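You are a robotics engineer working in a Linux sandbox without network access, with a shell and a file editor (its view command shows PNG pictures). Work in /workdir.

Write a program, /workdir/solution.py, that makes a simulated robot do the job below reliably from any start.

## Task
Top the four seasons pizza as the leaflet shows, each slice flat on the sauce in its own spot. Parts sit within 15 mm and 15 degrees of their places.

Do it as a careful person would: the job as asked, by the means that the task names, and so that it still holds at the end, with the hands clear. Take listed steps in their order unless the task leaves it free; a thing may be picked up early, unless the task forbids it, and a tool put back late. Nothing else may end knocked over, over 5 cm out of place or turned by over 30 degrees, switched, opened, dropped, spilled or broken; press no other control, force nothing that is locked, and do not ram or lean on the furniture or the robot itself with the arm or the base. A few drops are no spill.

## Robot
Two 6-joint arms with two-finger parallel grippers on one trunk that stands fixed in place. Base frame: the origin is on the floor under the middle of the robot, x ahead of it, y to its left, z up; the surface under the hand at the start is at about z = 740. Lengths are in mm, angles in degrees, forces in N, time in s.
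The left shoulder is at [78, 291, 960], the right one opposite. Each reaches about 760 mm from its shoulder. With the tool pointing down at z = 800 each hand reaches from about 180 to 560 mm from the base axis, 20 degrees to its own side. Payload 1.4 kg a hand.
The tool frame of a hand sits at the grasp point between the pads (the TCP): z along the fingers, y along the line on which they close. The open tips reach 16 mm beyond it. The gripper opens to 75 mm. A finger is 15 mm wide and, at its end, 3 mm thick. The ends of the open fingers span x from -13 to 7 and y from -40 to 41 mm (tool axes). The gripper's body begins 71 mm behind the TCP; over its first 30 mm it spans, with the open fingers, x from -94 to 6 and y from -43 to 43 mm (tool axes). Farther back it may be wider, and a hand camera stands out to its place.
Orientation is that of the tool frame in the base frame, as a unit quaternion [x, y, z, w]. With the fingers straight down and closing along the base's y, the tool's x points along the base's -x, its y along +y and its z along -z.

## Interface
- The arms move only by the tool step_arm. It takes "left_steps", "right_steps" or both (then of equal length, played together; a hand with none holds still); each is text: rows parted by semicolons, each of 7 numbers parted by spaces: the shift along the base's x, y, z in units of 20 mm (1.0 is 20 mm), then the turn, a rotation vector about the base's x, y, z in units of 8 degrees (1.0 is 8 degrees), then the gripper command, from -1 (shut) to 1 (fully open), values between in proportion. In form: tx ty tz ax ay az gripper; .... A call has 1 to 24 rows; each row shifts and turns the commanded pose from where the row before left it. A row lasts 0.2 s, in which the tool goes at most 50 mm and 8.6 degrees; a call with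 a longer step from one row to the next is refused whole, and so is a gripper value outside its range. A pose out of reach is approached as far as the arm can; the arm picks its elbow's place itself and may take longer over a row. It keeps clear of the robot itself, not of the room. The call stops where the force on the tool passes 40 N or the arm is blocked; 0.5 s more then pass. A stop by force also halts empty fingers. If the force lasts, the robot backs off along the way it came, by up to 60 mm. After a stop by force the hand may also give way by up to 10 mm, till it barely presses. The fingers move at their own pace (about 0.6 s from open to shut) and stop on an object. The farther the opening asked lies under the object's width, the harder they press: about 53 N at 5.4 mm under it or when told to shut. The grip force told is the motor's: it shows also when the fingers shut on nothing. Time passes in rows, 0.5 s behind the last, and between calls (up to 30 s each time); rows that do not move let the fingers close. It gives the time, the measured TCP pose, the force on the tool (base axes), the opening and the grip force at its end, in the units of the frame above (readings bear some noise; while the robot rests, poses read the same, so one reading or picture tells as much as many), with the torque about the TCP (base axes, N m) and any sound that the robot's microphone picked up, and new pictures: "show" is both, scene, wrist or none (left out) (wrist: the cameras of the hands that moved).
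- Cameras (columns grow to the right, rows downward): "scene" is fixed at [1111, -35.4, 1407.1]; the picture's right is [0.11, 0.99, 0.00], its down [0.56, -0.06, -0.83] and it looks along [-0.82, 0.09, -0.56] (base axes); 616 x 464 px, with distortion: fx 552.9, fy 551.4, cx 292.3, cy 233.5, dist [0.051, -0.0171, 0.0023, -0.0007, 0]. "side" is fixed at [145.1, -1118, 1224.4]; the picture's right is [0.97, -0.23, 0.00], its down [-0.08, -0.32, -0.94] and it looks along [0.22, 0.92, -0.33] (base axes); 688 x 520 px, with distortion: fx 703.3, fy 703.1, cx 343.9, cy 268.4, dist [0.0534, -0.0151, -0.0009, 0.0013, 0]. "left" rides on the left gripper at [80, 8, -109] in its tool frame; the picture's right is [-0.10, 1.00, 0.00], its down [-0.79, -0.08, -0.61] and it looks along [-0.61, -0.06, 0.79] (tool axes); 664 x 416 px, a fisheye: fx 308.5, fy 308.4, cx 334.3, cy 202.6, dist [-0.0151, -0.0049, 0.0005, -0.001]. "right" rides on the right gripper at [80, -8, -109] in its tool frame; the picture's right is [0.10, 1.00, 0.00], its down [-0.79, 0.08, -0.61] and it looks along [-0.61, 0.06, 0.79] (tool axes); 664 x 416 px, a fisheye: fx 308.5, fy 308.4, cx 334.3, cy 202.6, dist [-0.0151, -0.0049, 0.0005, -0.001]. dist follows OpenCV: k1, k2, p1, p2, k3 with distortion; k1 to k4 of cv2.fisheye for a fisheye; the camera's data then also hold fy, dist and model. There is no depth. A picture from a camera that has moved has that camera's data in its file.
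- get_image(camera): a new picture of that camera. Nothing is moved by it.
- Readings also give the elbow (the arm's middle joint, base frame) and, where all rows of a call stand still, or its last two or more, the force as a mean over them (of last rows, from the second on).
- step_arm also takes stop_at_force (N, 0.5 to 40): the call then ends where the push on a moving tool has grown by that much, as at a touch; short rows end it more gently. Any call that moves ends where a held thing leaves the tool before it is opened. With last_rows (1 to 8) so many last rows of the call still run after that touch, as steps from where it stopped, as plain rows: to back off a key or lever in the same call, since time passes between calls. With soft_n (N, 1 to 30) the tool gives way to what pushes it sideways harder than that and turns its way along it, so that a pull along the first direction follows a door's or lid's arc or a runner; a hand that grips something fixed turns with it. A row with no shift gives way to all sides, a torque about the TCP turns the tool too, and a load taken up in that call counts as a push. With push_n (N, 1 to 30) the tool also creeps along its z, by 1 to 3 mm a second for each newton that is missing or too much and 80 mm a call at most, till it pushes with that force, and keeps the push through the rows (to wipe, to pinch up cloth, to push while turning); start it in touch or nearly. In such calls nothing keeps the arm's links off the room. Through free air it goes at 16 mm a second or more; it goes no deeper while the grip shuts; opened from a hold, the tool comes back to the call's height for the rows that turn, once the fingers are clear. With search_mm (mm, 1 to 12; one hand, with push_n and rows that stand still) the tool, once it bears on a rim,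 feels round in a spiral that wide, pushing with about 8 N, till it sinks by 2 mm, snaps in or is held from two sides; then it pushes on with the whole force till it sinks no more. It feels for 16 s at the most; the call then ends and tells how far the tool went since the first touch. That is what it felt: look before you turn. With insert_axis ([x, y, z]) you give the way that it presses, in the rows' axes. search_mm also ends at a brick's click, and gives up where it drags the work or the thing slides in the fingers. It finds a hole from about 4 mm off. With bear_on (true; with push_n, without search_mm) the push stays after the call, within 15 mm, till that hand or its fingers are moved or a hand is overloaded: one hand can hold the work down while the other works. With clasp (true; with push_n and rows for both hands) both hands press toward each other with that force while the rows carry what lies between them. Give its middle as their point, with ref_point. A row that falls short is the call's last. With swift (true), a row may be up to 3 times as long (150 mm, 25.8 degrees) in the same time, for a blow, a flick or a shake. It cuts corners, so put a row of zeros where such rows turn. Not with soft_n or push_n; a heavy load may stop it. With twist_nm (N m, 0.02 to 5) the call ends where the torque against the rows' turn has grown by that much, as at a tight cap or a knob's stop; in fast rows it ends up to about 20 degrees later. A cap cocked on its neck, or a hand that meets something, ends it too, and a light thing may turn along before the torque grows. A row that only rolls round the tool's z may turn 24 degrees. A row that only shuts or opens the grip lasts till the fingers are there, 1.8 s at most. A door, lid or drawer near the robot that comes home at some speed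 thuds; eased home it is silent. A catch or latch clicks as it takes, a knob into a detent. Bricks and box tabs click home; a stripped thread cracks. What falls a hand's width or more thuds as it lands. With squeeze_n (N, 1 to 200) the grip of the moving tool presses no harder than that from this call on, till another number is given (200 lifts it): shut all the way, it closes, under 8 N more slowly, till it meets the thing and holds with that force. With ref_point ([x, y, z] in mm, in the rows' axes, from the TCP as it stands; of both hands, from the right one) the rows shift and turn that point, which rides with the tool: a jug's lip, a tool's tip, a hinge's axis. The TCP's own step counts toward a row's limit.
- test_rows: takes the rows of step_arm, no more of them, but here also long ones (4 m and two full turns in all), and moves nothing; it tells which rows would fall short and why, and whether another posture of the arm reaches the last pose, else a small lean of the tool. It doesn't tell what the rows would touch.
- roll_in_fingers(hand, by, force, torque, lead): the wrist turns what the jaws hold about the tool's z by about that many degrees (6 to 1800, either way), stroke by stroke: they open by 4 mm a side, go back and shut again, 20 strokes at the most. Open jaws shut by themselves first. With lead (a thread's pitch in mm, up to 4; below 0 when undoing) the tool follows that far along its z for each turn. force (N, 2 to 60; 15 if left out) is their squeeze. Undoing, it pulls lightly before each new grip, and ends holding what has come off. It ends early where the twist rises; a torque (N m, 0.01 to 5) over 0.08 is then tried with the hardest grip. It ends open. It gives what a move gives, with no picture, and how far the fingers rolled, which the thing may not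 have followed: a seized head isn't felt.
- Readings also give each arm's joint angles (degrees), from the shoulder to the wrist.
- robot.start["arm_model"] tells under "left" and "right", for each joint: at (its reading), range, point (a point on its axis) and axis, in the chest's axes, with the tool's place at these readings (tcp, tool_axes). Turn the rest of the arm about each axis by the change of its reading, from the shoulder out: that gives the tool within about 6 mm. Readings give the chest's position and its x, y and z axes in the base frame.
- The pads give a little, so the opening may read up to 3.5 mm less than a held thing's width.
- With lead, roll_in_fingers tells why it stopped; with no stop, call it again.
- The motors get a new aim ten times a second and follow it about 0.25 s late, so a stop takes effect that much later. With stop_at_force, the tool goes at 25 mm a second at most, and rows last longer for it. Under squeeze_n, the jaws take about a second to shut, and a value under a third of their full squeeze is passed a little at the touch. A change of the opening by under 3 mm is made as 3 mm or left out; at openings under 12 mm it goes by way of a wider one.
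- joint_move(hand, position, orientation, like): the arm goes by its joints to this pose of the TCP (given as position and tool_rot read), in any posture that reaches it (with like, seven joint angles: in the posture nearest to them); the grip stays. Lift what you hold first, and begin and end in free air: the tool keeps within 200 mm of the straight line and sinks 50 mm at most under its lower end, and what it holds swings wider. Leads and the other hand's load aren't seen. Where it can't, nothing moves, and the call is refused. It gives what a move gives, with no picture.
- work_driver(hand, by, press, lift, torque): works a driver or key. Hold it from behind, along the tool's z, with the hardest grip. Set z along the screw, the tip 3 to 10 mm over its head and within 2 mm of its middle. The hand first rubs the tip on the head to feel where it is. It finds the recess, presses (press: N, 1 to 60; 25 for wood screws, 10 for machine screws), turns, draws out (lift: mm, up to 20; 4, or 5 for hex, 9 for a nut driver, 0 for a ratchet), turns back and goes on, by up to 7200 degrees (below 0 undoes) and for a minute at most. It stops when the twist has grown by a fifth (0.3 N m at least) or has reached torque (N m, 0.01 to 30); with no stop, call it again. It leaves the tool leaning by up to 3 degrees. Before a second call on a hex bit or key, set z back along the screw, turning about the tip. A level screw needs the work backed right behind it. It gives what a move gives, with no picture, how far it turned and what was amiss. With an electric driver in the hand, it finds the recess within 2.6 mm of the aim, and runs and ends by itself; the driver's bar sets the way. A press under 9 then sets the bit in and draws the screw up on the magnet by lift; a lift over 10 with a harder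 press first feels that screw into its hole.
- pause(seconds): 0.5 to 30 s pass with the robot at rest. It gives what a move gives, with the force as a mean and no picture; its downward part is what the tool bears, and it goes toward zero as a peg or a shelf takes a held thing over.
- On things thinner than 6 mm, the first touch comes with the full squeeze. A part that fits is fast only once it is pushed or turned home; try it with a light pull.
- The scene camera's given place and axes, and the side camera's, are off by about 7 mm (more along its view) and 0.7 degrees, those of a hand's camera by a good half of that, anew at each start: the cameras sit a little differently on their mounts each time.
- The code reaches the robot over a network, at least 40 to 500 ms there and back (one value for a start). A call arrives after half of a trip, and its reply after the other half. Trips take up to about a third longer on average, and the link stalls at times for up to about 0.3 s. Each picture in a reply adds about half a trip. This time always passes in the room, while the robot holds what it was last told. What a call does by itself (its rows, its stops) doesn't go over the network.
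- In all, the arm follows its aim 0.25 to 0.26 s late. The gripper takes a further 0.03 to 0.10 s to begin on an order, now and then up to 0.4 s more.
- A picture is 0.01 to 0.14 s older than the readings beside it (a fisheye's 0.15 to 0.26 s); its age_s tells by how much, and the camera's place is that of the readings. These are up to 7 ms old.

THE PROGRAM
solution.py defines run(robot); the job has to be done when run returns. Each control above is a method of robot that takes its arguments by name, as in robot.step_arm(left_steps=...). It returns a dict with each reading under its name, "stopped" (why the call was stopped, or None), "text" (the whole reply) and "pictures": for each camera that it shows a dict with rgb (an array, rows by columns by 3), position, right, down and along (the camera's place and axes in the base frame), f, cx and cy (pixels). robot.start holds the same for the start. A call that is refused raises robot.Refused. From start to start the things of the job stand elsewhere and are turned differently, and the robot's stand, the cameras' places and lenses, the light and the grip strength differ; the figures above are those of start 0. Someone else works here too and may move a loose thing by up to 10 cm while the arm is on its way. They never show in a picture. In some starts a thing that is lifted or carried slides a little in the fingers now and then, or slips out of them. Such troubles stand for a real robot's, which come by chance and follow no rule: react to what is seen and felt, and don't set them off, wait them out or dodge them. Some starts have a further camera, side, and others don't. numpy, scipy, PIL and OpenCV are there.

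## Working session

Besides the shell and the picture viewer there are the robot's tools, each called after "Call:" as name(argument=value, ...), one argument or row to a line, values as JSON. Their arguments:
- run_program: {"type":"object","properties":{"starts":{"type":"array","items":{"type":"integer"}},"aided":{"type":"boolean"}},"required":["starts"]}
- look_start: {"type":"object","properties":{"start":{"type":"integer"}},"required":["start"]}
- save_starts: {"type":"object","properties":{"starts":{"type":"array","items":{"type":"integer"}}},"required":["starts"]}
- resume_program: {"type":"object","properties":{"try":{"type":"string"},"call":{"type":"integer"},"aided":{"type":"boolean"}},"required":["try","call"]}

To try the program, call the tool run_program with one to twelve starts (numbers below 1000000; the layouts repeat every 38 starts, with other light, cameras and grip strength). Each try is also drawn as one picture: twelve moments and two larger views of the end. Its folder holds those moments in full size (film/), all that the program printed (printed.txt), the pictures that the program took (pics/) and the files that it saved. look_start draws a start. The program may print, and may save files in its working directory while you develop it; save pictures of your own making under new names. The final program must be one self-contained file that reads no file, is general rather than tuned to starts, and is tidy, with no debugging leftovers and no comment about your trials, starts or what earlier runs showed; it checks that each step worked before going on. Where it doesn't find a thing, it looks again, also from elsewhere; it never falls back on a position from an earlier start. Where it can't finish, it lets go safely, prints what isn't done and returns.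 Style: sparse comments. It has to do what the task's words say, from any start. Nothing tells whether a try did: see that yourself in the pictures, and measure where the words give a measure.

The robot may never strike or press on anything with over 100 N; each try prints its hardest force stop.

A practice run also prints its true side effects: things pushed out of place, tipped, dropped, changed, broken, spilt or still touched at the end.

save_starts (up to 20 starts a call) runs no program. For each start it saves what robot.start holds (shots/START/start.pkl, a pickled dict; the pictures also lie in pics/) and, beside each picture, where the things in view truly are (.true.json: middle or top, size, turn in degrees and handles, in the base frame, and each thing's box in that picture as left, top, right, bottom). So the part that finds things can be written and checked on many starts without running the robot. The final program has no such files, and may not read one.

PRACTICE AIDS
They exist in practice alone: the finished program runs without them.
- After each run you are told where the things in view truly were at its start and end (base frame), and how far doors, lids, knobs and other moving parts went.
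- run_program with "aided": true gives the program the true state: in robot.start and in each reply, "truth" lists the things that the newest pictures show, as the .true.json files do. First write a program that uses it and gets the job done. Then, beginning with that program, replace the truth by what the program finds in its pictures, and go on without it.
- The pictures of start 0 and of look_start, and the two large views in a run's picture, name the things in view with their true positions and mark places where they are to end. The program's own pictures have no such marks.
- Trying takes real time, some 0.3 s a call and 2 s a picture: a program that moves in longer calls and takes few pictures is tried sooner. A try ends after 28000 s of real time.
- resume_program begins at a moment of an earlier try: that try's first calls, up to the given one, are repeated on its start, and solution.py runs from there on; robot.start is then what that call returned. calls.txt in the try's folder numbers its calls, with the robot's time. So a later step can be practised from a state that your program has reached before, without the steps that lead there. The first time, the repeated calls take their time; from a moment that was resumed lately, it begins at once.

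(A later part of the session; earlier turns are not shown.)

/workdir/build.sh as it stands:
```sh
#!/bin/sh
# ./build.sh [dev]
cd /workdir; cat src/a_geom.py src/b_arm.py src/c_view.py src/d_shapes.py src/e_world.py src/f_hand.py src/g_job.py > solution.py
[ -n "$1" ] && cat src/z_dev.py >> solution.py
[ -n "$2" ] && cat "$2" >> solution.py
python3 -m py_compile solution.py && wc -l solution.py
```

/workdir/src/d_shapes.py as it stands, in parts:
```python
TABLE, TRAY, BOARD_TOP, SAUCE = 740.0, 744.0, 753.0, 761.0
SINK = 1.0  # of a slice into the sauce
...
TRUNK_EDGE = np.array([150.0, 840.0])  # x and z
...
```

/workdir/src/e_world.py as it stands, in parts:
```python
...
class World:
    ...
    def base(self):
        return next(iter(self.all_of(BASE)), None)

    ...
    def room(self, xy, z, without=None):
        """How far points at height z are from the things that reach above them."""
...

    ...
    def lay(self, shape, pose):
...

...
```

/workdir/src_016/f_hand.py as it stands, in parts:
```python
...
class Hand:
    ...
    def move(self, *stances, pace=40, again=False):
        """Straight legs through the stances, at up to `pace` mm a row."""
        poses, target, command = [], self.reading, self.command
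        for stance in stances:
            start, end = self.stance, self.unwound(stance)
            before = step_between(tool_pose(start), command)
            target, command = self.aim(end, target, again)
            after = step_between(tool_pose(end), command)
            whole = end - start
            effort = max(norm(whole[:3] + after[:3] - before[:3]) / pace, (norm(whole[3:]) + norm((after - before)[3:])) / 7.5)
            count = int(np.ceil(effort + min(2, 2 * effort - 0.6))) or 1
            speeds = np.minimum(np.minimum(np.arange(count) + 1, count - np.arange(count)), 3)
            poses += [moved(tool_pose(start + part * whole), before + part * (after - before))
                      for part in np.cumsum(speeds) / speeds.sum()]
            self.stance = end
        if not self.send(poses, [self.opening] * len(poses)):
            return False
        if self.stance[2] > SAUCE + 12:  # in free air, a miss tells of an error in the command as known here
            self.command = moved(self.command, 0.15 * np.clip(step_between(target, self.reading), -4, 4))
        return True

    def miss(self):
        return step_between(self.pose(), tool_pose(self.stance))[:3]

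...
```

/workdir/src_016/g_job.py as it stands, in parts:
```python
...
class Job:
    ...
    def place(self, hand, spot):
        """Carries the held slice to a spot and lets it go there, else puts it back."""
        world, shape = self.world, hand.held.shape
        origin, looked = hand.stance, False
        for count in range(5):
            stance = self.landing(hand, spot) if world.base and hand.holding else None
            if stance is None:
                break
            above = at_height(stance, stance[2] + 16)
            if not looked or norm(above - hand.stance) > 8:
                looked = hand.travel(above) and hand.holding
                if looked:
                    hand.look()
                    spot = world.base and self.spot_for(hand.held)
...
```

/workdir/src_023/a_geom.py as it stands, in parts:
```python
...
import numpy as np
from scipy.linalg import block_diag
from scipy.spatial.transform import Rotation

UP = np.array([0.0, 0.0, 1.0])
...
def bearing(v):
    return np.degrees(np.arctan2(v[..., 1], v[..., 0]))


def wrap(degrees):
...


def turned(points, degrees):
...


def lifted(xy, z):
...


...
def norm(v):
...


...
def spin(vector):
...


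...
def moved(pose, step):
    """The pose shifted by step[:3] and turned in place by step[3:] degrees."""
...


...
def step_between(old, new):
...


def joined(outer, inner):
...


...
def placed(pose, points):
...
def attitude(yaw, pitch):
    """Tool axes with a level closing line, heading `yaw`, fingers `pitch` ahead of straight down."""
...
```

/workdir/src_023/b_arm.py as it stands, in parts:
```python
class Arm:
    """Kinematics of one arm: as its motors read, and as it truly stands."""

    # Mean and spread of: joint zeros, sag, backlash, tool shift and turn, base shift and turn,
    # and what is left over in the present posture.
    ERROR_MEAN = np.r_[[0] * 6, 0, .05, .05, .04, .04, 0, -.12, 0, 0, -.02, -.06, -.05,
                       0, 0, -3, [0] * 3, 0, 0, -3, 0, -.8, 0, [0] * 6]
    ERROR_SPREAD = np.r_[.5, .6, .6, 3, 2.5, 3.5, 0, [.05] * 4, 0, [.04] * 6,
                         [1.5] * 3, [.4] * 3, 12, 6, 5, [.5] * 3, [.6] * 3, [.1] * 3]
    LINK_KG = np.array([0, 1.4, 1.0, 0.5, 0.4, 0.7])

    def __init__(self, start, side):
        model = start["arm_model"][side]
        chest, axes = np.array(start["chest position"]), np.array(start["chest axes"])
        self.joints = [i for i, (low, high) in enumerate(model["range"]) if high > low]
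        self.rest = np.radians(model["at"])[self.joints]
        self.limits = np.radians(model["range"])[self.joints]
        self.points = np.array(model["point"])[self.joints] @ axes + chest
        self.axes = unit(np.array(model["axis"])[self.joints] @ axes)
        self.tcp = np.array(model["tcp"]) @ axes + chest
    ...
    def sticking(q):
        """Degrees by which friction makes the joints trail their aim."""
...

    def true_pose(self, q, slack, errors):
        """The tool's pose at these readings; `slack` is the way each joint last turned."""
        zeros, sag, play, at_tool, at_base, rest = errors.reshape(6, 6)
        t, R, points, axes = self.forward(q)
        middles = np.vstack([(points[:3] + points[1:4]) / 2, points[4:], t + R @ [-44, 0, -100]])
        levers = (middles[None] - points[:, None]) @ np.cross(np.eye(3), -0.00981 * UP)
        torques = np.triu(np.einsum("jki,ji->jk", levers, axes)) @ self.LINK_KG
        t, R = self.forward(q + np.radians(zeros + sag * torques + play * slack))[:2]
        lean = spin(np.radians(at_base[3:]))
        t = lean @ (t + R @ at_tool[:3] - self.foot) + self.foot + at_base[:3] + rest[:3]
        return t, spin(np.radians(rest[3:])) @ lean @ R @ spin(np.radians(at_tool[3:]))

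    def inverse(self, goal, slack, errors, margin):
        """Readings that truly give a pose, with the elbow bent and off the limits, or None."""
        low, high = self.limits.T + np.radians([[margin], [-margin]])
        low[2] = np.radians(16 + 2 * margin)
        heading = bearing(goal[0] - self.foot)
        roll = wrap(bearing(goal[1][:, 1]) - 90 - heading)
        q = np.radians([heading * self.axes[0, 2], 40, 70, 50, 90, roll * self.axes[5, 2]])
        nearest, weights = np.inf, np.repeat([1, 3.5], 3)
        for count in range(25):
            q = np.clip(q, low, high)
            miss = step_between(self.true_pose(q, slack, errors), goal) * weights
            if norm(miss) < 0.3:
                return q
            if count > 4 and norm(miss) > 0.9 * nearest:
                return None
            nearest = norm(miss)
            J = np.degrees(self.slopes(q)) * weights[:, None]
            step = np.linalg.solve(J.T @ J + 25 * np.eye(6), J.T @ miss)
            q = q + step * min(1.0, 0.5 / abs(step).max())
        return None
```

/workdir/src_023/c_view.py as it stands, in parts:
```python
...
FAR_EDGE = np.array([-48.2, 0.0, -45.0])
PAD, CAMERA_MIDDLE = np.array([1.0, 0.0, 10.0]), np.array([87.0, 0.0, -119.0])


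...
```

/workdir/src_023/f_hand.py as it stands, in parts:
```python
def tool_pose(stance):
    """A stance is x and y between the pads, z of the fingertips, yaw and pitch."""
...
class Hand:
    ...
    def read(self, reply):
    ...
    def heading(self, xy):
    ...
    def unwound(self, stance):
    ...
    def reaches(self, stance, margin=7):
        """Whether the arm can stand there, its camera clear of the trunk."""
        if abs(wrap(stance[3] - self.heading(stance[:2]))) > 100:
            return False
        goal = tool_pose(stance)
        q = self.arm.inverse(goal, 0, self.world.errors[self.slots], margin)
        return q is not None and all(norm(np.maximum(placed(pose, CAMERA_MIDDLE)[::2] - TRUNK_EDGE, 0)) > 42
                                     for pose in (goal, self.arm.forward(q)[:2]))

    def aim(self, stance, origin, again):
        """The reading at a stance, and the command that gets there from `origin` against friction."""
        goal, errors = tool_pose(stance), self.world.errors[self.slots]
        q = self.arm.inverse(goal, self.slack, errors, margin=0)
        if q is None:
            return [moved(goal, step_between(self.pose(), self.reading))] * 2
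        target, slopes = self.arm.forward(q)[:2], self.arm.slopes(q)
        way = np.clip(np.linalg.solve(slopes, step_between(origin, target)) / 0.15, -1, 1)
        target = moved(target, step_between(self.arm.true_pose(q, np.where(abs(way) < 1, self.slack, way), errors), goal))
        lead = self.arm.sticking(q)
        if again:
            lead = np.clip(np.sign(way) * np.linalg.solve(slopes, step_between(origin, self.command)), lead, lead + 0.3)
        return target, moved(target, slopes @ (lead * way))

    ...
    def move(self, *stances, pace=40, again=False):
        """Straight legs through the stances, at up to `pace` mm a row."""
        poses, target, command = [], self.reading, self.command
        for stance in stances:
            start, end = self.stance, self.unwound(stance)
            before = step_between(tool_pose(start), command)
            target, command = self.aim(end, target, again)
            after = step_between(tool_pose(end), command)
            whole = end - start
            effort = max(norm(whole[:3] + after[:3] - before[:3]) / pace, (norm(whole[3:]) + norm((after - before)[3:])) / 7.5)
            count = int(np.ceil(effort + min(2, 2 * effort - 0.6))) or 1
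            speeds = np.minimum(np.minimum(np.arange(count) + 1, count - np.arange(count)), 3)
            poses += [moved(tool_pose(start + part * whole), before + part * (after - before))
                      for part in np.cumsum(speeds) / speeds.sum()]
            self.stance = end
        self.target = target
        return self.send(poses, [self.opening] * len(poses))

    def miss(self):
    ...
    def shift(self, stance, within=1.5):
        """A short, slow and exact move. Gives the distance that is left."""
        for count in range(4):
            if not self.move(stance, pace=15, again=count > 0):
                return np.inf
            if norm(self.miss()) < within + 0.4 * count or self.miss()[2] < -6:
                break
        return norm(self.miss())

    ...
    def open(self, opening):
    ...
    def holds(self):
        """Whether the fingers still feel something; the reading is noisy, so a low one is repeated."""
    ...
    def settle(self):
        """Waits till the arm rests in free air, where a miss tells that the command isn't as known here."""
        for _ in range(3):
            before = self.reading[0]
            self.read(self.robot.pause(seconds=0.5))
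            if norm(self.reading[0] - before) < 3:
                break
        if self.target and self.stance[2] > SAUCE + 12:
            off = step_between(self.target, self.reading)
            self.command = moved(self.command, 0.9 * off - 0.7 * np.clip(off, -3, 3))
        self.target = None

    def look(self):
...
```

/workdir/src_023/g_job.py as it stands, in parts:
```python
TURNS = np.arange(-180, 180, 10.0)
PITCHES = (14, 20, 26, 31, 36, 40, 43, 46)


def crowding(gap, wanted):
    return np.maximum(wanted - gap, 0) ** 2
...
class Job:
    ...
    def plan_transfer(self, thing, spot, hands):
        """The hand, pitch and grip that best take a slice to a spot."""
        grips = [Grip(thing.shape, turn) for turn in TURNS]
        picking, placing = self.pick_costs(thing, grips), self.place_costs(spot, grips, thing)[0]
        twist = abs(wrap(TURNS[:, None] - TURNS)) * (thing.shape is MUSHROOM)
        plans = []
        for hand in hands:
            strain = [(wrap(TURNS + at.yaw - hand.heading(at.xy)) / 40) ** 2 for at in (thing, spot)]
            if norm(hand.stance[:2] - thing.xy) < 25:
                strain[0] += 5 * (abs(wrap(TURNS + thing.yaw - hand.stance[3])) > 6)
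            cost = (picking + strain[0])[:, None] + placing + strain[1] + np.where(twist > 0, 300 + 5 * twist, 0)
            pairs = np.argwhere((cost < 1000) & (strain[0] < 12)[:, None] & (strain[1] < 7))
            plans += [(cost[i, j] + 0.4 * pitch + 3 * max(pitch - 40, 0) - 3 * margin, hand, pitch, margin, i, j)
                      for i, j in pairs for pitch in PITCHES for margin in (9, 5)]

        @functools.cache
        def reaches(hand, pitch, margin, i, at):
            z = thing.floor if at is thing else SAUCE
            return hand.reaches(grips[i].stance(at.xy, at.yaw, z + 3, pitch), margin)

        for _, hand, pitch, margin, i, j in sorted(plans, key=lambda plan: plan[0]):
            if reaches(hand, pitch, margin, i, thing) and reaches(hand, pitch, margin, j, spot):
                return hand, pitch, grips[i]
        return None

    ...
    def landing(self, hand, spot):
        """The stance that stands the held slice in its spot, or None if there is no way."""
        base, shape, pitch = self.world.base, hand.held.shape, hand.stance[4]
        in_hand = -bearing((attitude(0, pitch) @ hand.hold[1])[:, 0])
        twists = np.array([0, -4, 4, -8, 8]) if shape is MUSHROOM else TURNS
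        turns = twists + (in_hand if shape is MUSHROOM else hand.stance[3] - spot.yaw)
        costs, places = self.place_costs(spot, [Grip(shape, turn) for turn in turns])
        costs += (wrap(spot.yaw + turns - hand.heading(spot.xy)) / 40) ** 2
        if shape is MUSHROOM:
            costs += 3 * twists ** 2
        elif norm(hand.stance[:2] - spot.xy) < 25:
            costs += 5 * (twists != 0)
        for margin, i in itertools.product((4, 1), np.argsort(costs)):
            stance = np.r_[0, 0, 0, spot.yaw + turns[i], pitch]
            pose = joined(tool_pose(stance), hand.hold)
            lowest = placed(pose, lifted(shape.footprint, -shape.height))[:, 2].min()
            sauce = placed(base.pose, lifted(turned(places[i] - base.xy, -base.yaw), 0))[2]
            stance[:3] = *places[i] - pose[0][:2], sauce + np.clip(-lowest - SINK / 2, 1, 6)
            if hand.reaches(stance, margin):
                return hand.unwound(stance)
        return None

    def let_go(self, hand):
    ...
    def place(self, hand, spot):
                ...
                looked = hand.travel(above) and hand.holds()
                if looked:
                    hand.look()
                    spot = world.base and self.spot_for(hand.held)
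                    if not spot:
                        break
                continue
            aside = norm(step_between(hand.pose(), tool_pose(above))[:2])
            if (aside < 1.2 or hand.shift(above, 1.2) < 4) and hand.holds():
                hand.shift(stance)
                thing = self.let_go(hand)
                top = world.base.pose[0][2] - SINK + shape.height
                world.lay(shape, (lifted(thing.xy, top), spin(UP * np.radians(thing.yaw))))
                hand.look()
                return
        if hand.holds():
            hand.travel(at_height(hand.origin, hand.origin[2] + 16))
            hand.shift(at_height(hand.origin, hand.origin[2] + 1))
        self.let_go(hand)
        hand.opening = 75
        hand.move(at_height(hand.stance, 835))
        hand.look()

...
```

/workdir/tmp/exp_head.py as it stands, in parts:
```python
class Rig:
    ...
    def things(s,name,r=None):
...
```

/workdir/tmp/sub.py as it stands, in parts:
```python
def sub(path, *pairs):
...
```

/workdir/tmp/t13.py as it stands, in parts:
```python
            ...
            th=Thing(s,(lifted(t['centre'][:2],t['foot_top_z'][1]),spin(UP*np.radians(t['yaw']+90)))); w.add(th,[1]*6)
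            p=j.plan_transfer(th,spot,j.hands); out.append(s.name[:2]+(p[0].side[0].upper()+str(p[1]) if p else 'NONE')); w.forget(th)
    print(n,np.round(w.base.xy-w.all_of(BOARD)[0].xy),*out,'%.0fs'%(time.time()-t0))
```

View /workdir/runs/023_start11/film.png

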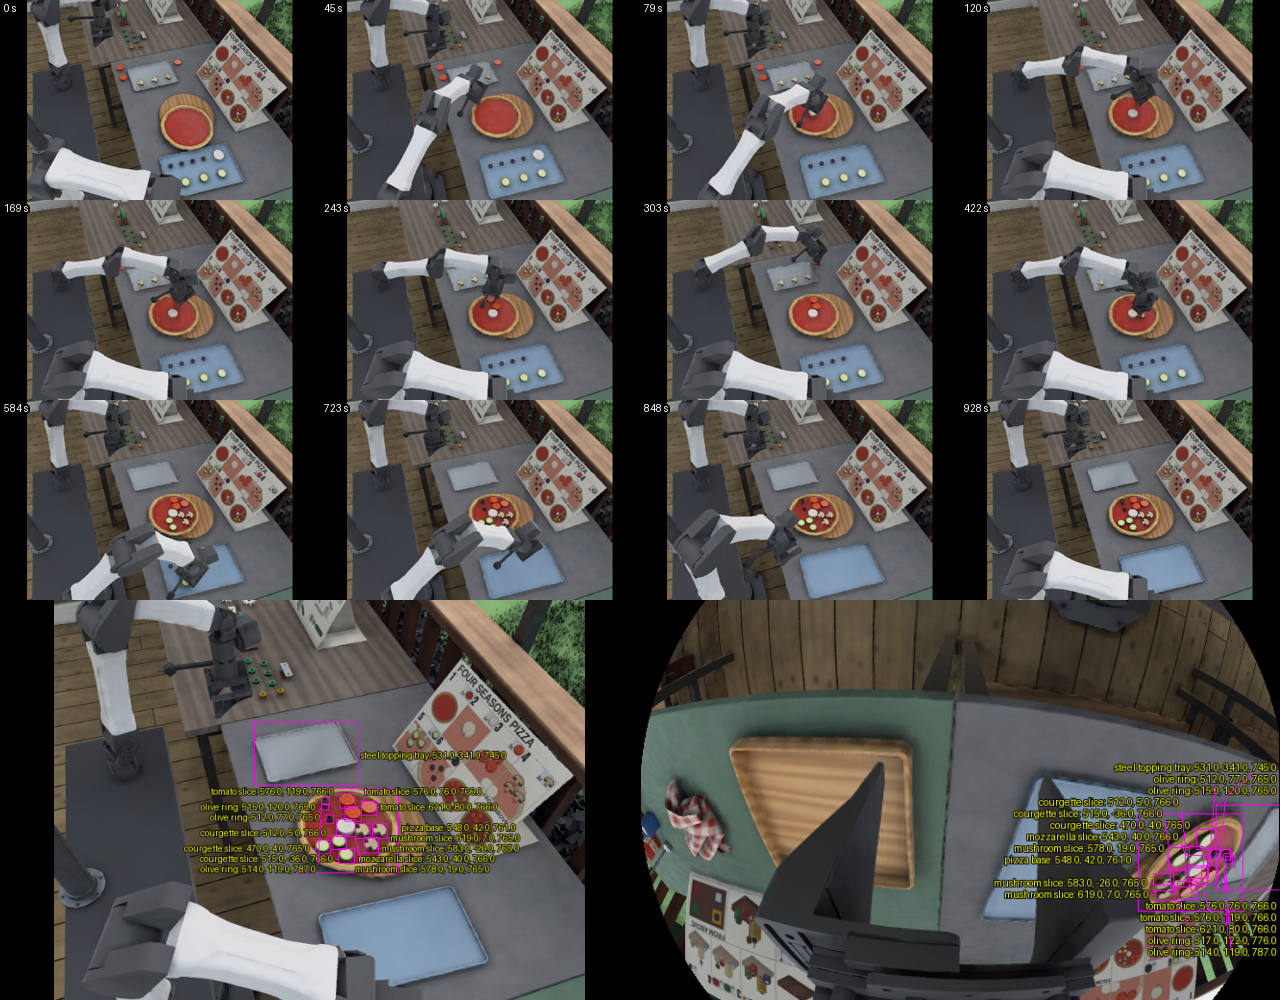

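```bash
cd /workdir; python3 - <<'EOF'
import sys; sys.path.insert(0,'tmp')
from sub import sub
sub('src/a_geom.py',("from scipy.linalg import block_diag\n","from scipy.linalg import block_diag\nfrom scipy.optimize import lsq_linear\n"))
sub('src/b_arm.py',("np.radians(16 + 2 * margin)","np.radians(23 + 3 * margin)"),
("    LINK_KG = np.array([0, 1.4, 1.0, 0.5, 0.4, 0.7])\n","    LINK_KG = np.array([0, 1.4, 1.0, 0.5, 0.4, 0.7])\n    WEIGHTS = np.repeat([1, 3.5], 3)  # of a millimetre and a degree\n"),
("""        nearest, weights = np.inf, np.repeat([1, 3.5], 3)
""","""        nearest = np.inf
"""),("goal) * weights","goal) * self.WEIGHTS"),("* weights[:, None]","* self.WEIGHTS[:, None]"),
("""    def true_pose(self""","""    def trailing(self, q, step):
        \"\"\"As much of a step from the tool to its command as friction can account for.\"\"\"
        slopes, most = self.slopes(q), self.sticking(q) + 0.15
        return slopes @ lsq_linear(slopes * self.WEIGHTS[:, None], step * self.WEIGHTS, (-most, most), "bvls").x

    def true_pose(self"""),
("PAD, CAMERA_MIDDLE = np.array([1.0, 0.0, 10.0]), np.array([87.0, 0.0, -119.0])\n",
"""PAD = np.array([1.0, 0.0, 10.0])
# The camera's middle and the corners of the gripper's body, and the room they need from the trunk.
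BULGES = np.array([[87, 0, -119], [6, 43, -71], [6, -43, -71], [-94, 43, -71], [-94, -43, -71]])
BULGE_ROOM = np.array([42, 32, 32, 32, 32])
"""))
sub('src/f_hand.py',
("its camera clear of the trunk","clear of the trunk"),
("""        return q is not None and all(norm(np.maximum(placed(pose, CAMERA_MIDDLE)[::2] - TRUNK_EDGE, 0)) > 42
""","""        return q is not None and all((norm(np.maximum(placed(pose, BULGES)[:, ::2] - TRUNK_EDGE, 0)) > BULGE_ROOM).all()
"""),
('''"""The reading at a stance, and the command that gets there from `origin` against friction."""''',
 '''"""Joints and reading at a stance, and the command that gets there from `origin` against friction."""'''),
("return [moved(goal, step_between(self.pose(), self.reading))] * 2","return self.q, *[moved(goal, step_between(self.pose(), self.reading))] * 2"),
("return target, moved(target, slopes @ (lead * way))","return q, target, moved(target, slopes @ (lead * way))"),
('''        """Straight legs through the stances, at up to `pace` mm a row."""
        poses, target, command = [], self.reading, self.command
        for stance in stances:
            start, end = self.stance, self.unwound(stance)
            before = step_between(tool_pose(start), command)
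            target, command = self.aim(end, target, again)
            after = step_between(tool_pose(end), command)
            whole = end - start
            effort = max(norm(whole[:3] + after[:3] - before[:3]) / pace, (norm(whole[3:]) + norm((after - before)[3:])) / 7.5)
''','''        """Straight legs through the stances, at up to `pace` mm a row.

        A stretched arm lags and sways, so it goes slower and is given time to come to rest.
        """
        poses, q, target, command = [], self.q, self.reading, self.command
        for stance in stances:
            start, end, elbow = self.stance, self.unwound(stance), q[2]
            before = step_between(tool_pose(start), command)
            q, target, command = self.aim(end, target, again)
            whole, change = end - start, step_between(tool_pose(end), command) - before
            speed = pace * np.clip(np.degrees(min(elbow, q[2])) / 65, 0.6, 1)
            effort = max(norm(whole[:3] + change[:3]) / speed, (norm(whole[3:]) + norm(change[3:])) / 7.5)
'''),
("""before + part * (after - before))
                      for part in np.cumsum(speeds) / speeds.sum()]
""","""before + part * change)
                      for part in np.cumsum(speeds) / speeds.sum()]
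            poses += [command] * 2 * int(q[2] < np.radians(48))
"""),
("""        for count in range(4):
            if not self.move(stance, pace=15, again=count > 0):""","""        for count in range(5):
            if not self.move(stance, pace=15, again=count > 0):"""),
("or self.miss()[2] < -6:","or count and self.miss()[2] < -6:"),
("""            off = step_between(self.target, self.reading)
            self.command = moved(self.command, 0.9 * off - 0.7 * np.clip(off, -3, 3))
""","""            step = step_between(self.reading, self.command) + 0.2 * np.clip(step_between(self.target, self.reading), -3, 3)
            self.command = moved(self.reading, self.arm.trailing(self.q, step))
"""),
("""        if self.target and self.stance[2] > SAUCE + 12:
            step = step_between(self.reading, self.command) + 0.2 * np.clip(step_between(self.target, self.reading), -3, 3)
            self.command = moved(self.reading, self.arm.trailing(self.q, step))
        self.target = None
""","""        if self.stance[2] > SAUCE + 12:
            off = np.clip(step_between(self.target or self.reading, self.reading), -3, 3)
            step = step_between(self.reading, self.command) + 0.2 * off
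            self.command = moved(self.reading, self.arm.trailing(self.q, step))
        self.target = None
"""))
sub('src/g_job.py',
("PITCHES = (14, 20, 26, 31, 36, 40, 43, 46)\n","""PITCHES = (14, 20, 26, 31, 36, 40, 43, 46)
# Pitches to pick and to place at. Next to the trunk only an upright hand has room.
TRANSFERS = [(pitch, pitch) for pitch in PITCHES] + [(0, 0), (0, 14), (0, 26), (-12, 14)]
"""),
("""            plans += [(cost[i, j] + 0.4 * pitch + 3 * max(pitch - 40, 0) - 3 * margin, hand, pitch, margin, i, j)
                      for i, j in pairs for pitch in PITCHES for margin in (9, 5)]
""","""            for (first, last), (margin, risk) in itertools.product(TRANSFERS, MARGINS):
                risk += 0.4 * abs(first - 14) + 2 * max(first - 40, 0) + 1.5 * (last - first)
                plans += [(cost[i, j] + risk, hand, first, last, margin, i, j) for i, j in pairs]
"""),
("""        for _, hand, pitch, margin, i, j in sorted(plans, key=lambda plan: plan[0]):
            if reaches(hand, pitch, margin, i, thing) and reaches(hand, pitch, margin, j, spot):
                return hand, pitch, grips[i]
""","""        for _, hand, first, last, margin, i, j in sorted(plans, key=lambda plan: plan[0]):
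            if reaches(hand, first, margin, i, thing) and reaches(hand, last, margin, j, spot):
                return hand, first, grips[i]
"""),
("(0, 26), (-12, 14)]\n","(0, 26), (-12, 14)]\nMARGINS = [(9, 0), (6, 10), (4, 30), (2, 70)]  # to the joints' limits, and the cost of each\n"),
("base, shape, pitch = self.world.base, hand.held.shape, hand.stance[4]\n        in_hand = -bearing((attitude(0, pitch) @ hand.hold[1])[:, 0])",
 "base, shape, level = self.world.base, hand.held.shape, hand.origin[4]\n        in_hand = -bearing((attitude(0, level) @ hand.hold[1])[:, 0])"),
("""        for margin, i in itertools.product((4, 1), np.argsort(costs)):
            stance = np.r_[0, 0, 0, spot.yaw + turns[i], pitch]
            pose = joined(tool_pose(stance), hand.hold)
            lowest = placed(pose, lifted(shape.footprint, -shape.height))[:, 2].min()
            sauce = placed(base.pose, lifted(turned(places[i] - base.xy, -base.yaw), 0))[2]
            stance[:3] = *places[i] - pose[0][:2], sauce + np.clip(-lowest - SINK / 2, 1, 6)
""","""        pitches = [level] + [pitch for pitch in PITCHES if 0 < pitch - level <= 26]
        plans = [(cost + risk + 3 * (pitch - level) + 5 * (pitch != hand.stance[4]), i, pitch, margin - 1)
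                 for i, cost in enumerate(costs) for pitch in pitches for margin, risk in MARGINS]
        for _, i, pitch, margin in sorted(plans):
            stance = np.r_[0, 0, 0, spot.yaw + turns[i], pitch]
            pose = joined(tool_pose(stance), hand.hold)
            lowest = placed(pose, lifted(shape.footprint, -shape.height))[:, 2].min()
            sauce = placed(base.pose, lifted(turned(places[i] - base.xy, -base.yaw), 0))[2]
            height = np.clip(-lowest - SINK / 2, 1, 6 + (pitch - level) / 4)
            stance[:3] = *places[i] - placed(pose, -shape.height * UP)[:2], sauce + height
"""),
("""            if (aside < 1.2 or hand.shift(above, 1.2) < 4) and hand.holds():
                hand.shift(stance)
                thing = self.let_go(hand)
                top = world.base.pose[0][2] - SINK + shape.height
                world.lay(shape, (lifted(thing.xy, top), spin(UP * np.radians(thing.yaw))))
                hand.look()
                return
""","""            looked = (aside < 1.2 or hand.shift(above, 1.2) < 4) and hand.holds() and hand.shift(stance) < 6
            if looked:
                thing = self.let_go(hand)
                foot, top = placed(thing.pose, -shape.height * UP), world.base.pose[0][2] - SINK + shape.height
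                world.lay(shape, (lifted(foot[:2], top), spin(UP * np.radians(thing.yaw))))
                hand.look()
                return
"""))
s=open('tmp/t13.py').read().replace("p[0].side[0].upper()+str(p[1])","p[0].side[0].upper()+str(p[1])+'/%.0f'%np.degrees(p[0].arm.inverse(tool_pose(p[2].stance(th.xy,th.yaw,th.floor+3,p[1])),0,w.errors[p[0].slots],0)[2])")
open('tmp/t13.py','w').write(s)
EOF
./build.sh dev; (python3 tmp/t13.py 11 5 16 37 6 8 & python3 tmp/t13.py 19 20 21 28 30 31; wait)
```

```text
1747 solution.py
11 [-66.  33.] moR31 toL20 toL26 toL43 muL26 muL31 muL36 coR20 coR14 coR26 olR31 olR36 olR26 olR20 7s
5 [0. 0.] moR14 toL14 toL14 toL14 muL14 muL20 muL20 coR14 coR14 coR14 olR14 olR14 olR14 olR14 2s
16 [0. 0.] moR14 toL14 toL14 toL20 muL20 muL26 muL26 coR14 coR14 coR14 olR14 olR14 olR14 olR14 2s
37 [0. 0.] moR14 toL14 toL14 toL14 muL14 muL14 muL14 coR14 coR14 coR14 olR14 olR14 olR14 olR14 2s
6 [0. 0.] moR20 toL14 toL40 toL14 muL14 muL20 muL20 coR14 coR14 coR14 olR14 olR14 olR14 olR14 3s
8 [0. 0.] moR31 toL40 toL26 toL20 muL20 muL26 muL26 coR20 coR14 coR26 olR26 olR36 olR26 olR20 8s
19 [-27.  18.] moR20 toL20 toL20 toL40 muL26 muL31 muL36 coR14 coR14 coR14 olR20 olR26 olR20 olR14 5s
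20 [0. 0.] moR36 toL40 toL14 toL26 muL20 muL26 muL31 coR14 coR14 coR26 olR26 olR31 olR26 olR20 8s
21 [0. 0.] moR14 toL40 toL26 toL14 muL14 muL20 muL20 coR14 coR14 coR14 olR14 olR20 olR14 olR14 3s
28 [-54.  27.] moR31 toL40 toL20 toL31 muL26 muL31 muL36 coR14 coR14 coR20 olR20 olR26 olR20 olR14 7s
30 [-90.  57.] moR20 toL20 toL20 toL31 muR26 muL31 muL36 coR14 coR14 coR20 olR14 olR20 olR14 olR14 3s
31 [-75.   6.] moR31 toL20 toL26 toL31 muL26 muL31 muL36 coR20 coR14 coR14 olR26 olL31 olR26 olR20 7sTraceback (most recent call last):
  File "<stdin>", line 4, in <module>
  File "/workdir/tmp/sub.py", line 4, in sub
    assert s.count(a)==1,(path,a,s.count(a))
           ^^^^^^^^^^^^^
AssertionError: ('src/b_arm.py', 'PAD, CAMERA_MIDDLE = np.array([1.0, 0.0, 10.0]), np.array([87.0, 0.0, -119.0])\n', 0)
```

```bash
cd /workdir; d=$(ls -td /tmp/bash_jobs.*/* | sed -n 2p); ls $d; grep -n "CAMERA_MIDDLE" src/*.py | cut -c1-80; grep -rl "def trailing" /tmp/bash_jobs.* 2>/dev/null | head
```

```text
__pycache__
build.sh
pics
runs
shots
solution.py
src
src_016
src_019
src_023
start0
tmp
src/c_view.py:7:PAD, CAMERA_MIDDLE = np.array([1.0, 0.0, 10.0]), np.array([87.0,
src/f_hand.py:75:        return q is not None and all(norm(np.maximum(placed(pos
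```

```bash
cd /workdir; cat > tmp/ed2.py <<'EOF'
import sys,shutil; sys.path.insert(0,'tmp')
from sub import sub
sub('src/b_arm.py',("np.radians(16 + 2 * margin)","np.radians(23 + 3 * margin)"),
("    LINK_KG = np.array([0, 1.4, 1.0, 0.5, 0.4, 0.7])\n","    LINK_KG = np.array([0, 1.4, 1.0, 0.5, 0.4, 0.7])\n    WEIGHTS = np.repeat([1, 3.5], 3)  # of a millimetre and a degree\n"),
("""        nearest, weights = np.inf, np.repeat([1, 3.5], 3)
""","""        nearest = np.inf
"""),("goal) * weights","goal) * self.WEIGHTS"),("* weights[:, None]","* self.WEIGHTS[:, None]"),
("""    def true_pose(self""","""    def trailing(self, q, step):
        \"\"\"As much of a step from the tool to its command as friction can account for.\"\"\"
        slopes, most = self.slopes(q), self.sticking(q) + 0.15
        return slopes @ lsq_linear(slopes * self.WEIGHTS[:, None], step * self.WEIGHTS, (-most, most), "bvls").x

    def true_pose(self"""))
sub('src/c_view.py',
("PAD, CAMERA_MIDDLE = np.array([1.0, 0.0, 10.0]), np.array([87.0, 0.0, -119.0])\n",
"""PAD = np.array([1.0, 0.0, 10.0])
# The camera's middle and the corners of the gripper's body, and the room they need from the trunk.
BULGES = np.array([[87, 0, -119], [6, 43, -71], [6, -43, -71], [-94, 43, -71], [-94, -43, -71]])
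BULGE_ROOM = np.array([42, 32, 32, 32, 32])
"""))
sub('src/f_hand.py',
("its camera clear of the trunk","clear of the trunk"),
("""        return q is not None and all(norm(np.maximum(placed(pose, CAMERA_MIDDLE)[::2] - TRUNK_EDGE, 0)) > 42
""","""        return q is not None and all((norm(np.maximum(placed(pose, BULGES)[:, ::2] - TRUNK_EDGE, 0)) > BULGE_ROOM).all()
"""),
('''"""The reading at a stance, and the command that gets there from `origin` against friction."""''',
 '''"""Joints and reading at a stance, and the command that gets there from `origin` against friction."""'''),
("return [moved(goal, step_between(self.pose(), self.reading))] * 2","return self.q, *[moved(goal, step_between(self.pose(), self.reading))] * 2"),
("return target, moved(target, slopes @ (lead * way))","return q, target, moved(target, slopes @ (lead * way))"),
('''        """Straight legs through the stances, at up to `pace` mm a row."""
        poses, target, command = [], self.reading, self.command
        for stance in stances:
            start, end = self.stance, self.unwound(stance)
            before = step_between(tool_pose(start), command)
            target, command = self.aim(end, target, again)
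            after = step_between(tool_pose(end), command)
            whole = end - start
            effort = max(norm(whole[:3] + after[:3] - before[:3]) / pace, (norm(whole[3:]) + norm((after - before)[3:])) / 7.5)
''','''        """Straight legs through the stances, at up to `pace` mm a row.

        A stretched arm lags and sways, so it goes slower and is given time to come to rest.
        """
        poses, q, target, command = [], self.q, self.reading, self.command
        for stance in stances:
            start, end, elbow = self.stance, self.unwound(stance), q[2]
            before = step_between(tool_pose(start), command)
            q, target, command = self.aim(end, target, again)
            whole, change = end - start, step_between(tool_pose(end), command) - before
            speed = pace * np.clip(np.degrees(min(elbow, q[2])) / 65, 0.6, 1)
            effort = max(norm(whole[:3] + change[:3]) / speed, (norm(whole[3:]) + norm(change[3:])) / 7.5)
'''),
("""before + part * (after - before))
                      for part in np.cumsum(speeds) / speeds.sum()]
""","""before + part * change)
                      for part in np.cumsum(speeds) / speeds.sum()]
            poses += [command] * 2 * int(q[2] < np.radians(48))
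"""),
("""        for count in range(4):
            if not self.move(stance, pace=15, again=count > 0):""","""        for count in range(5):
            if not self.move(stance, pace=15, again=count > 0):"""),
("or self.miss()[2] < -6:","or count and self.miss()[2] < -6:"),
("""        if self.target and self.stance[2] > SAUCE + 12:
            off = step_between(self.target, self.reading)
            self.command = moved(self.command, 0.9 * off - 0.7 * np.clip(off, -3, 3))
""","""        if self.stance[2] > SAUCE + 12:
            off = np.clip(step_between(self.target or self.reading, self.reading), -3, 3)
            step = step_between(self.reading, self.command) + 0.2 * off
            self.command = moved(self.reading, self.arm.trailing(self.q, step))
"""))
sub('src/g_job.py',
("PITCHES = (14, 20, 26, 31, 36, 40, 43, 46)\n","""PITCHES = (14, 20, 26, 31, 36, 40, 43, 46)
# Pitches to pick and to place at. Next to the trunk only an upright hand has room.
TRANSFERS = [(pitch, pitch) for pitch in PITCHES] + [(0, 0), (0, 14), (0, 26), (-12, 14)]
MARGINS = [(9, 0), (6, 10), (4, 30), (2, 70)]  # to the joints' limits, and the cost of each
"""),
("""            plans += [(cost[i, j] + 0.4 * pitch + 3 * max(pitch - 40, 0) - 3 * margin, hand, pitch, margin, i, j)
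                      for i, j in pairs for pitch in PITCHES for margin in (9, 5)]
""","""            for (first, last), (margin, risk) in itertools.product(TRANSFERS, MARGINS):
                risk += 0.4 * abs(first - 14) + 2 * max(first - 40, 0) + 1.5 * (last - first)
                plans += [(cost[i, j] + risk, hand, first, last, margin, i, j) for i, j in pairs]
"""),
("""        for _, hand, pitch, margin, i, j in sorted(plans, key=lambda plan: plan[0]):
            if reaches(hand, pitch, margin, i, thing) and reaches(hand, pitch, margin, j, spot):
                return hand, pitch, grips[i]
""","""        for _, hand, first, last, margin, i, j in sorted(plans, key=lambda plan: plan[0]):
            if reaches(hand, first, margin, i, thing) and reaches(hand, last, margin, j, spot):
                return hand, first, grips[i]
"""),
("base, shape, pitch = self.world.base, hand.held.shape, hand.stance[4]\n        in_hand = -bearing((attitude(0, pitch) @ hand.hold[1])[:, 0])",
 "base, shape, level = self.world.base, hand.held.shape, hand.origin[4]\n        in_hand = -bearing((attitude(0, level) @ hand.hold[1])[:, 0])"),
("""        for margin, i in itertools.product((4, 1), np.argsort(costs)):
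            stance = np.r_[0, 0, 0, spot.yaw + turns[i], pitch]
            pose = joined(tool_pose(stance), hand.hold)
            lowest = placed(pose, lifted(shape.footprint, -shape.height))[:, 2].min()
            sauce = placed(base.pose, lifted(turned(places[i] - base.xy, -base.yaw), 0))[2]
            stance[:3] = *places[i] - pose[0][:2], sauce + np.clip(-lowest - SINK / 2, 1, 6)
""","""        pitches = [level] + [pitch for pitch in PITCHES if 0 < pitch - level <= 26]
        plans = [(cost + risk + 3 * (pitch - level) + 5 * (pitch != hand.stance[4]), i, pitch, margin - 1)
                 for i, cost in enumerate(costs) for pitch in pitches for margin, risk in MARGINS]
        for _, i, pitch, margin in sorted(plans):
            stance = np.r_[0, 0, 0, spot.yaw + turns[i], pitch]
            pose = joined(tool_pose(stance), hand.hold)
            lowest = placed(pose, lifted(shape.footprint, -shape.height))[:, 2].min()
            sauce = placed(base.pose, lifted(turned(places[i] - base.xy, -base.yaw), 0))[2]
            height = np.clip(-lowest - SINK / 2, 1, 6 + (pitch - level) / 4)
            stance[:3] = *places[i] - placed(pose, -shape.height * UP)[:2], sauce + height
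"""),
("""            if (aside < 1.2 or hand.shift(above, 1.2) < 4) and hand.holds():
                hand.shift(stance)
                thing = self.let_go(hand)
                top = world.base.pose[0][2] - SINK + shape.height
                world.lay(shape, (lifted(thing.xy, top), spin(UP * np.radians(thing.yaw))))
                hand.look()
                return
""","""            looked = (aside < 1.2 or hand.shift(above, 1.2) < 4) and hand.holds() and hand.shift(stance) < 6
            if looked:
                thing = self.let_go(hand)
                foot, top = placed(thing.pose, -shape.height * UP), world.base.pose[0][2] - SINK + shape.height
                world.lay(shape, (lifted(foot[:2], top), spin(UP * np.radians(thing.yaw))))
                hand.look()
                return
"""))
s=open('tmp/t13.py').read().replace("p[0].side[0].upper()+str(p[1])","p[0].side[0].upper()+str(p[1])+'/%.0f'%np.degrees(p[0].arm.inverse(tool_pose(p[2].stance(th.xy,th.yaw,th.floor+3,p[1])),0,w.errors[p[0].slots],0)[2])")
open('tmp/t13.py','w').write(s)
EOF
python3 tmp/ed2.py && ./build.sh dev && (python3 tmp/t13.py 11 5 16 37 6 8 & python3 tmp/t13.py 19 20 21 28 30 31; wait)
```

```text
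1769 solution.py
11 [-66.  33.] moR36/58 toL26/141 toL31/139 toL46/49 muL31/118 muL36/98 muL40/71 coR26/114 coR20/78 coR26/51 olR31/126 olR40/123 olR31/98 olR26/71 13s
5 [0. 0.] moR14/94 toL14/124 toL43/156 toL14/94 muR20/52 muL26/130 muL26/108 coR14/140 coR14/121 coR14/97 olR14/153 olR14/142 olR14/129 olR14/116 6s
16 [0. 0.] moR14/72 toL14/155 toL20/57 toL20/117 muL20/135 muL26/120 muL31/102 coR14/127 coR14/105 coR14/78 olR14/140 olR14/127 olR14/114 olR14/97 3s
37 [0. 0.] moR14/85 toL14/126 toL14/159 toL14/143 muL14/145 muL14/125 muL14/102 coR14/138 coR14/117 coR14/92 olR14/147 olR14/135 olR14/123 olR14/109 3s
6 [0. 0.] moR26/59 toL14/85 toL43/51 toL20/65 muL14/105 muL20/83 muL26/52 coR14/111 coR14/84 coR20/60 olR14/119 olR14/105 olR14/88 olR14/68 5s
8 [0. 0.] moR36/56 toL43/50 toL31/58 toL26/126 muL26/118 muL26/94 muL31/67 coR20/107 coR14/68 coR26/54 olR31/123 olR40/121 olR31/96 olR26/69 11s
19 [-27.  18.] moR26/68 toL26/140 toL31/99 toL43/54 muL31/120 muL36/100 muL40/74 coR14/113 coR14/88 coR20/65 olR26/137 olR31/130 olR26/111 olR14/75 9s
20 [0. 0.] moR36/51 toL43/54 toL20/95 toL31/137 muL26/127 muL31/108 muL36/86 coR20/102 coR14/59 coR31/55 olR26/118 olR36/117 olR26/87 olR20/52 10s
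21 [0. 0.] moR14/54 toL43/54 toL31/63 toL20/146 muL20/124 muL26/107 muL26/79 coR14/117 coR14/93 coR14/60 olR14/131 olR20/125 olR14/103 olR14/86 6s
28 [-54.  27.] moR31/50 toL43/54 toL31/134 toL36/79 muL31/123 muL36/104 muL40/79 coR14/100 coR14/71 coR26/56 olR26/123 olR31/115 olR20/84 olR20/63 10s
30 [-90.  57.] moR26/62 toL26/142 toL31/125 toL36/119 muR31/54 muL36/99 muL40/74 coR14/104 coR14/77 coR20/51 olR20/128 olR26/122 olR14/91 olR14/71 6s
31 [-75.   6.] moR31/73 toL26/82 toL31/123 toL36/154 muL31/118 muL36/98 muL40/71 coR20/121 coR20/98 coR14/52 olL26/51 olL36/58 olR31/113 olR26/92 9s
```

```bash
cd /workdir; python3 - <<'EOF'
import sys; sys.path.insert(0,'tmp')
from sub import sub
sub('src/f_hand.py',("""        \"\"\"Whether the arm can stand there, clear of the trunk.\"\"\"
        if abs(wrap(stance[3] - self.heading(stance[:2]))) > 100:
            return False
        goal = tool_pose(stance)
""","""        \"\"\"Whether the arm can stand there, clear of the trunk and with its camera above all things.\"\"\"
        goal = tool_pose(stance)
        camera = placed(goal, BULGES[0])
        if abs(wrap(stance[3] - self.heading(stance[:2]))) > 100 or self.world.room(camera[:2], camera[2] - 23) < 20:
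            return False
"""))
sub('src/g_job.py',("0.4 * abs(first - 14) + 2 * max(first - 40, 0) + 1.5 * (last - first)","0.6 * abs(first - 14) + 3 * max(first - 40, 0) + last - first"))
EOF
./build.sh dev && (python3 tmp/t13.py 11 5 16  & python3 tmp/t13.py 37 30; wait)
```

```text
1770 solution.py
37 [0. 0.] moR14/85 toL14/126 toL14/159 toL14/143 muL14/145 muL14/125 muL14/102 coR14/138 coR14/117 coR14/92 olR14/147 olR14/135 olR14/123 olR14/109 2s
30 [-90.  57.] moR26/62 toL26/142 toL31/125 toL36/119 muR31/54 muL36/99 muL40/74 coR14/104 coR14/77 coR20/51 olR20/128 olR26/122 olR14/91 olR14/71 8s
11 [-66.  33.] moR36/58 toL26/141 toL31/139 toL46/49 muL31/118 muL36/98 muL40/71 coR26/114 coR20/78 coR26/51 olR31/126 olR40/123 olR31/98 olR26/71 16s
5 [0. 0.] moR14/94 toL14/124 toL36/154 toL14/94 muR20/52 muL26/130 muL26/108 coR14/140 coR14/121 coR14/97 olR14/153 olR14/142 olR14/129 olR14/116 5s
16 [0. 0.] moR14/72 toL14/155 toL20/57 toL20/117 muL20/135 muL26/120 muL31/102 coR14/127 coR14/105 coR14/78 olR14/140 olR14/127 olR14/114 olR14/97 2s
```

Call:
run_program(
  starts=[30,37],
  aided=true,
)

```text
start 30: the program ran to its end; ended at 1255 s after 855 calls; force stops 0; side effects: none; picture: runs/024_start30/film.png
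truly, at the start (base frame, mm): pizza base middle [539.0, -82.0, 761.0], turned -113.0 degrees; mozzarella slice middle [614.0, -344.0, 750.0], turned -89.0 degrees; tomato slice middle [368.0, 256.0, 745.0], turned 53.0 degrees; tomato slice middle [451.0, 238.0, 749.0], turned -158.0 degrees; tomato slice middle [502.0, 311.0, 745.0], turned 64.0 degrees; mushroom slice middle [450.0, 151.0, 749.0], turned -90.0 degrees; mushroom slice middle [530.0, 151.0, 749.0], turned -90.0 degrees; mushroom slice middle [610.0, 151.0, 749.0], turned -90.0 degrees; courgette slice middle [435.0, -426.0, 749.0], turned -89.0 degrees; courgette slice middle [515.0, -425.0, 749.0], turned -89.0 degrees; courgette slice middle [595.0, -424.0, 749.0], turned -89.0 degrees; olive ring middle [394.0, -346.0, 749.0], turned -89.0 degrees; olive ring middle [444.0, -346.0, 749.0], turned -89.0 degrees; olive ring middle [494.0, -345.0, 749.0], turned -89.0 degrees; olive ring middle [544.0, -345.0, 749.0], turned -89.0 degrees; thumb nut middle [476.0, 464.0, 748.0], turned 180.0 degrees
truly, at the end (base frame, mm): pizza base middle [514.0, -14.0, 761.0], turned -88.0 degrees; mozzarella slice middle [506.0, -12.0, 766.0], turned -56.0 degrees; tomato slice middle [585.0, 20.0, 766.0], turned 128.0 degrees; tomato slice middle [541.0, 17.0, 765.0], turned -147.0 degrees; tomato slice middle [542.0, 64.0, 765.0], turned -179.0 degrees; mushroom slice middle [586.0, -47.0, 766.0], turned -88.0 degrees; mushroom slice middle [547.0, -40.0, 765.0], turned -87.0 degrees; mushroom slice middle [544.0, -84.0, 765.0], turned -92.0 degrees; courgette slice middle [475.0, -82.0, 765.0], turned -7.0 degrees; courgette slice middle [432.0, -50.0, 765.0], turned -20.0 degrees; courgette slice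 middle [474.0, -44.0, 765.0], turned -51.0 degrees; olive ring middle [480.0, 64.0, 765.0], turned -34.0 degrees; olive ring middle [479.0, 28.0, 765.0], turned -126.0 degrees; olive ring middle [472.0, 7.0, 765.0], turned 44.0 degrees; olive ring middle [433.0, 16.0, 765.0], turned -34.0 degrees; thumb nut middle [476.0, 464.0, 748.0], turned 180.0 degrees
Not done: base, olive
FAIL 8 7 6 6 6/1 8/-4 3/0 9 10 9 8 1 31 2 yaw -88 calls 856 pics 123 real 3790

start 37: the program ran to its end; ended at 624 s after 442 calls; force stops 0; side effects: none; picture: runs/024_start37/film.png
truly, at the start (base frame, mm): pizza base middle [334.0, -20.0, 761.0], turned 66.0 degrees; mozzarella slice middle [501.0, -207.0, 750.0], turned -82.0 degrees; tomato slice middle [374.0, 360.0, 749.0], turned -89.0 degrees; tomato slice middle [226.0, 332.0, 745.0], turned -70.0 degrees; tomato slice middle [301.0, 371.0, 749.0], turned 5.0 degrees; mushroom slice middle [300.0, 301.0, 749.0], turned -90.0 degrees; mushroom slice middle [380.0, 301.0, 749.0], turned -90.0 degrees; mushroom slice middle [460.0, 301.0, 749.0], turned -90.0 degrees; courgette slice middle [333.0, -310.0, 749.0], turned -82.0 degrees; courgette slice middle [413.0, -299.0, 749.0], turned -82.0 degrees; courgette slice middle [492.0, -289.0, 749.0], turned -82.0 degrees; olive ring middle [283.0, -235.0, 749.0], turned -82.0 degrees; olive ring middle [333.0, -229.0, 749.0], turned -82.0 degrees; olive ring middle [382.0, -222.0, 749.0], turned -82.0 degrees; olive ring middle [432.0, -216.0, 749.0], turned -82.0 degrees; round pizza board middle [357.0, 60.0, 746.0], turned -78.0 degrees
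truly, at the end (base frame, mm): pizza base middle [354.0, 60.0, 761.0], turned -87.0 degrees; mozzarella slice middle [352.0, 59.0, 766.0], turned -43.0 degrees; tomato slice middle [382.0, 94.0, 766.0], turned -89.0 degrees; tomato slice middle [425.0, 99.0, 766.0], turned -60.0 degrees; tomato slice middle [380.0, 139.0, 766.0], turned -104.0 degrees; mushroom slice middle [428.0, 31.0, 765.0], turned -88.0 degrees; mushroom slice middle [385.0, 35.0, 765.0], turned -87.0 degrees; mushroom slice middle [391.0, -11.0, 765.0], turned -87.0 degrees; courgette slice middle [272.0, 21.0, 766.0], turned -52.0 degrees; courgette slice middle [322.0, -22.0, 766.0], turned -22.0 degrees; courgette slice middle [317.0, 19.0, 766.0], turned -32.0 degrees; olive ring middle [292.0, 115.0, 765.0], turned -61.0 degrees; olive ring middle [317.0, 136.0, 765.0], turned -118.0 degrees; olive ring middle [317.0, 93.0, 765.0], turned -33.0 degrees; olive ring middle [273.0, 87.0, 765.0], turned -33.0 degrees; steel topping tray middle [380.0, 341.0, 745.0], turned -90.0 degrees
The pizza is topped.
OK 2 4 7 3 7/0 3/0 4/-1 8 5 9 0 2 1 2 yaw -87 calls 443 pics 65 real 1661
```

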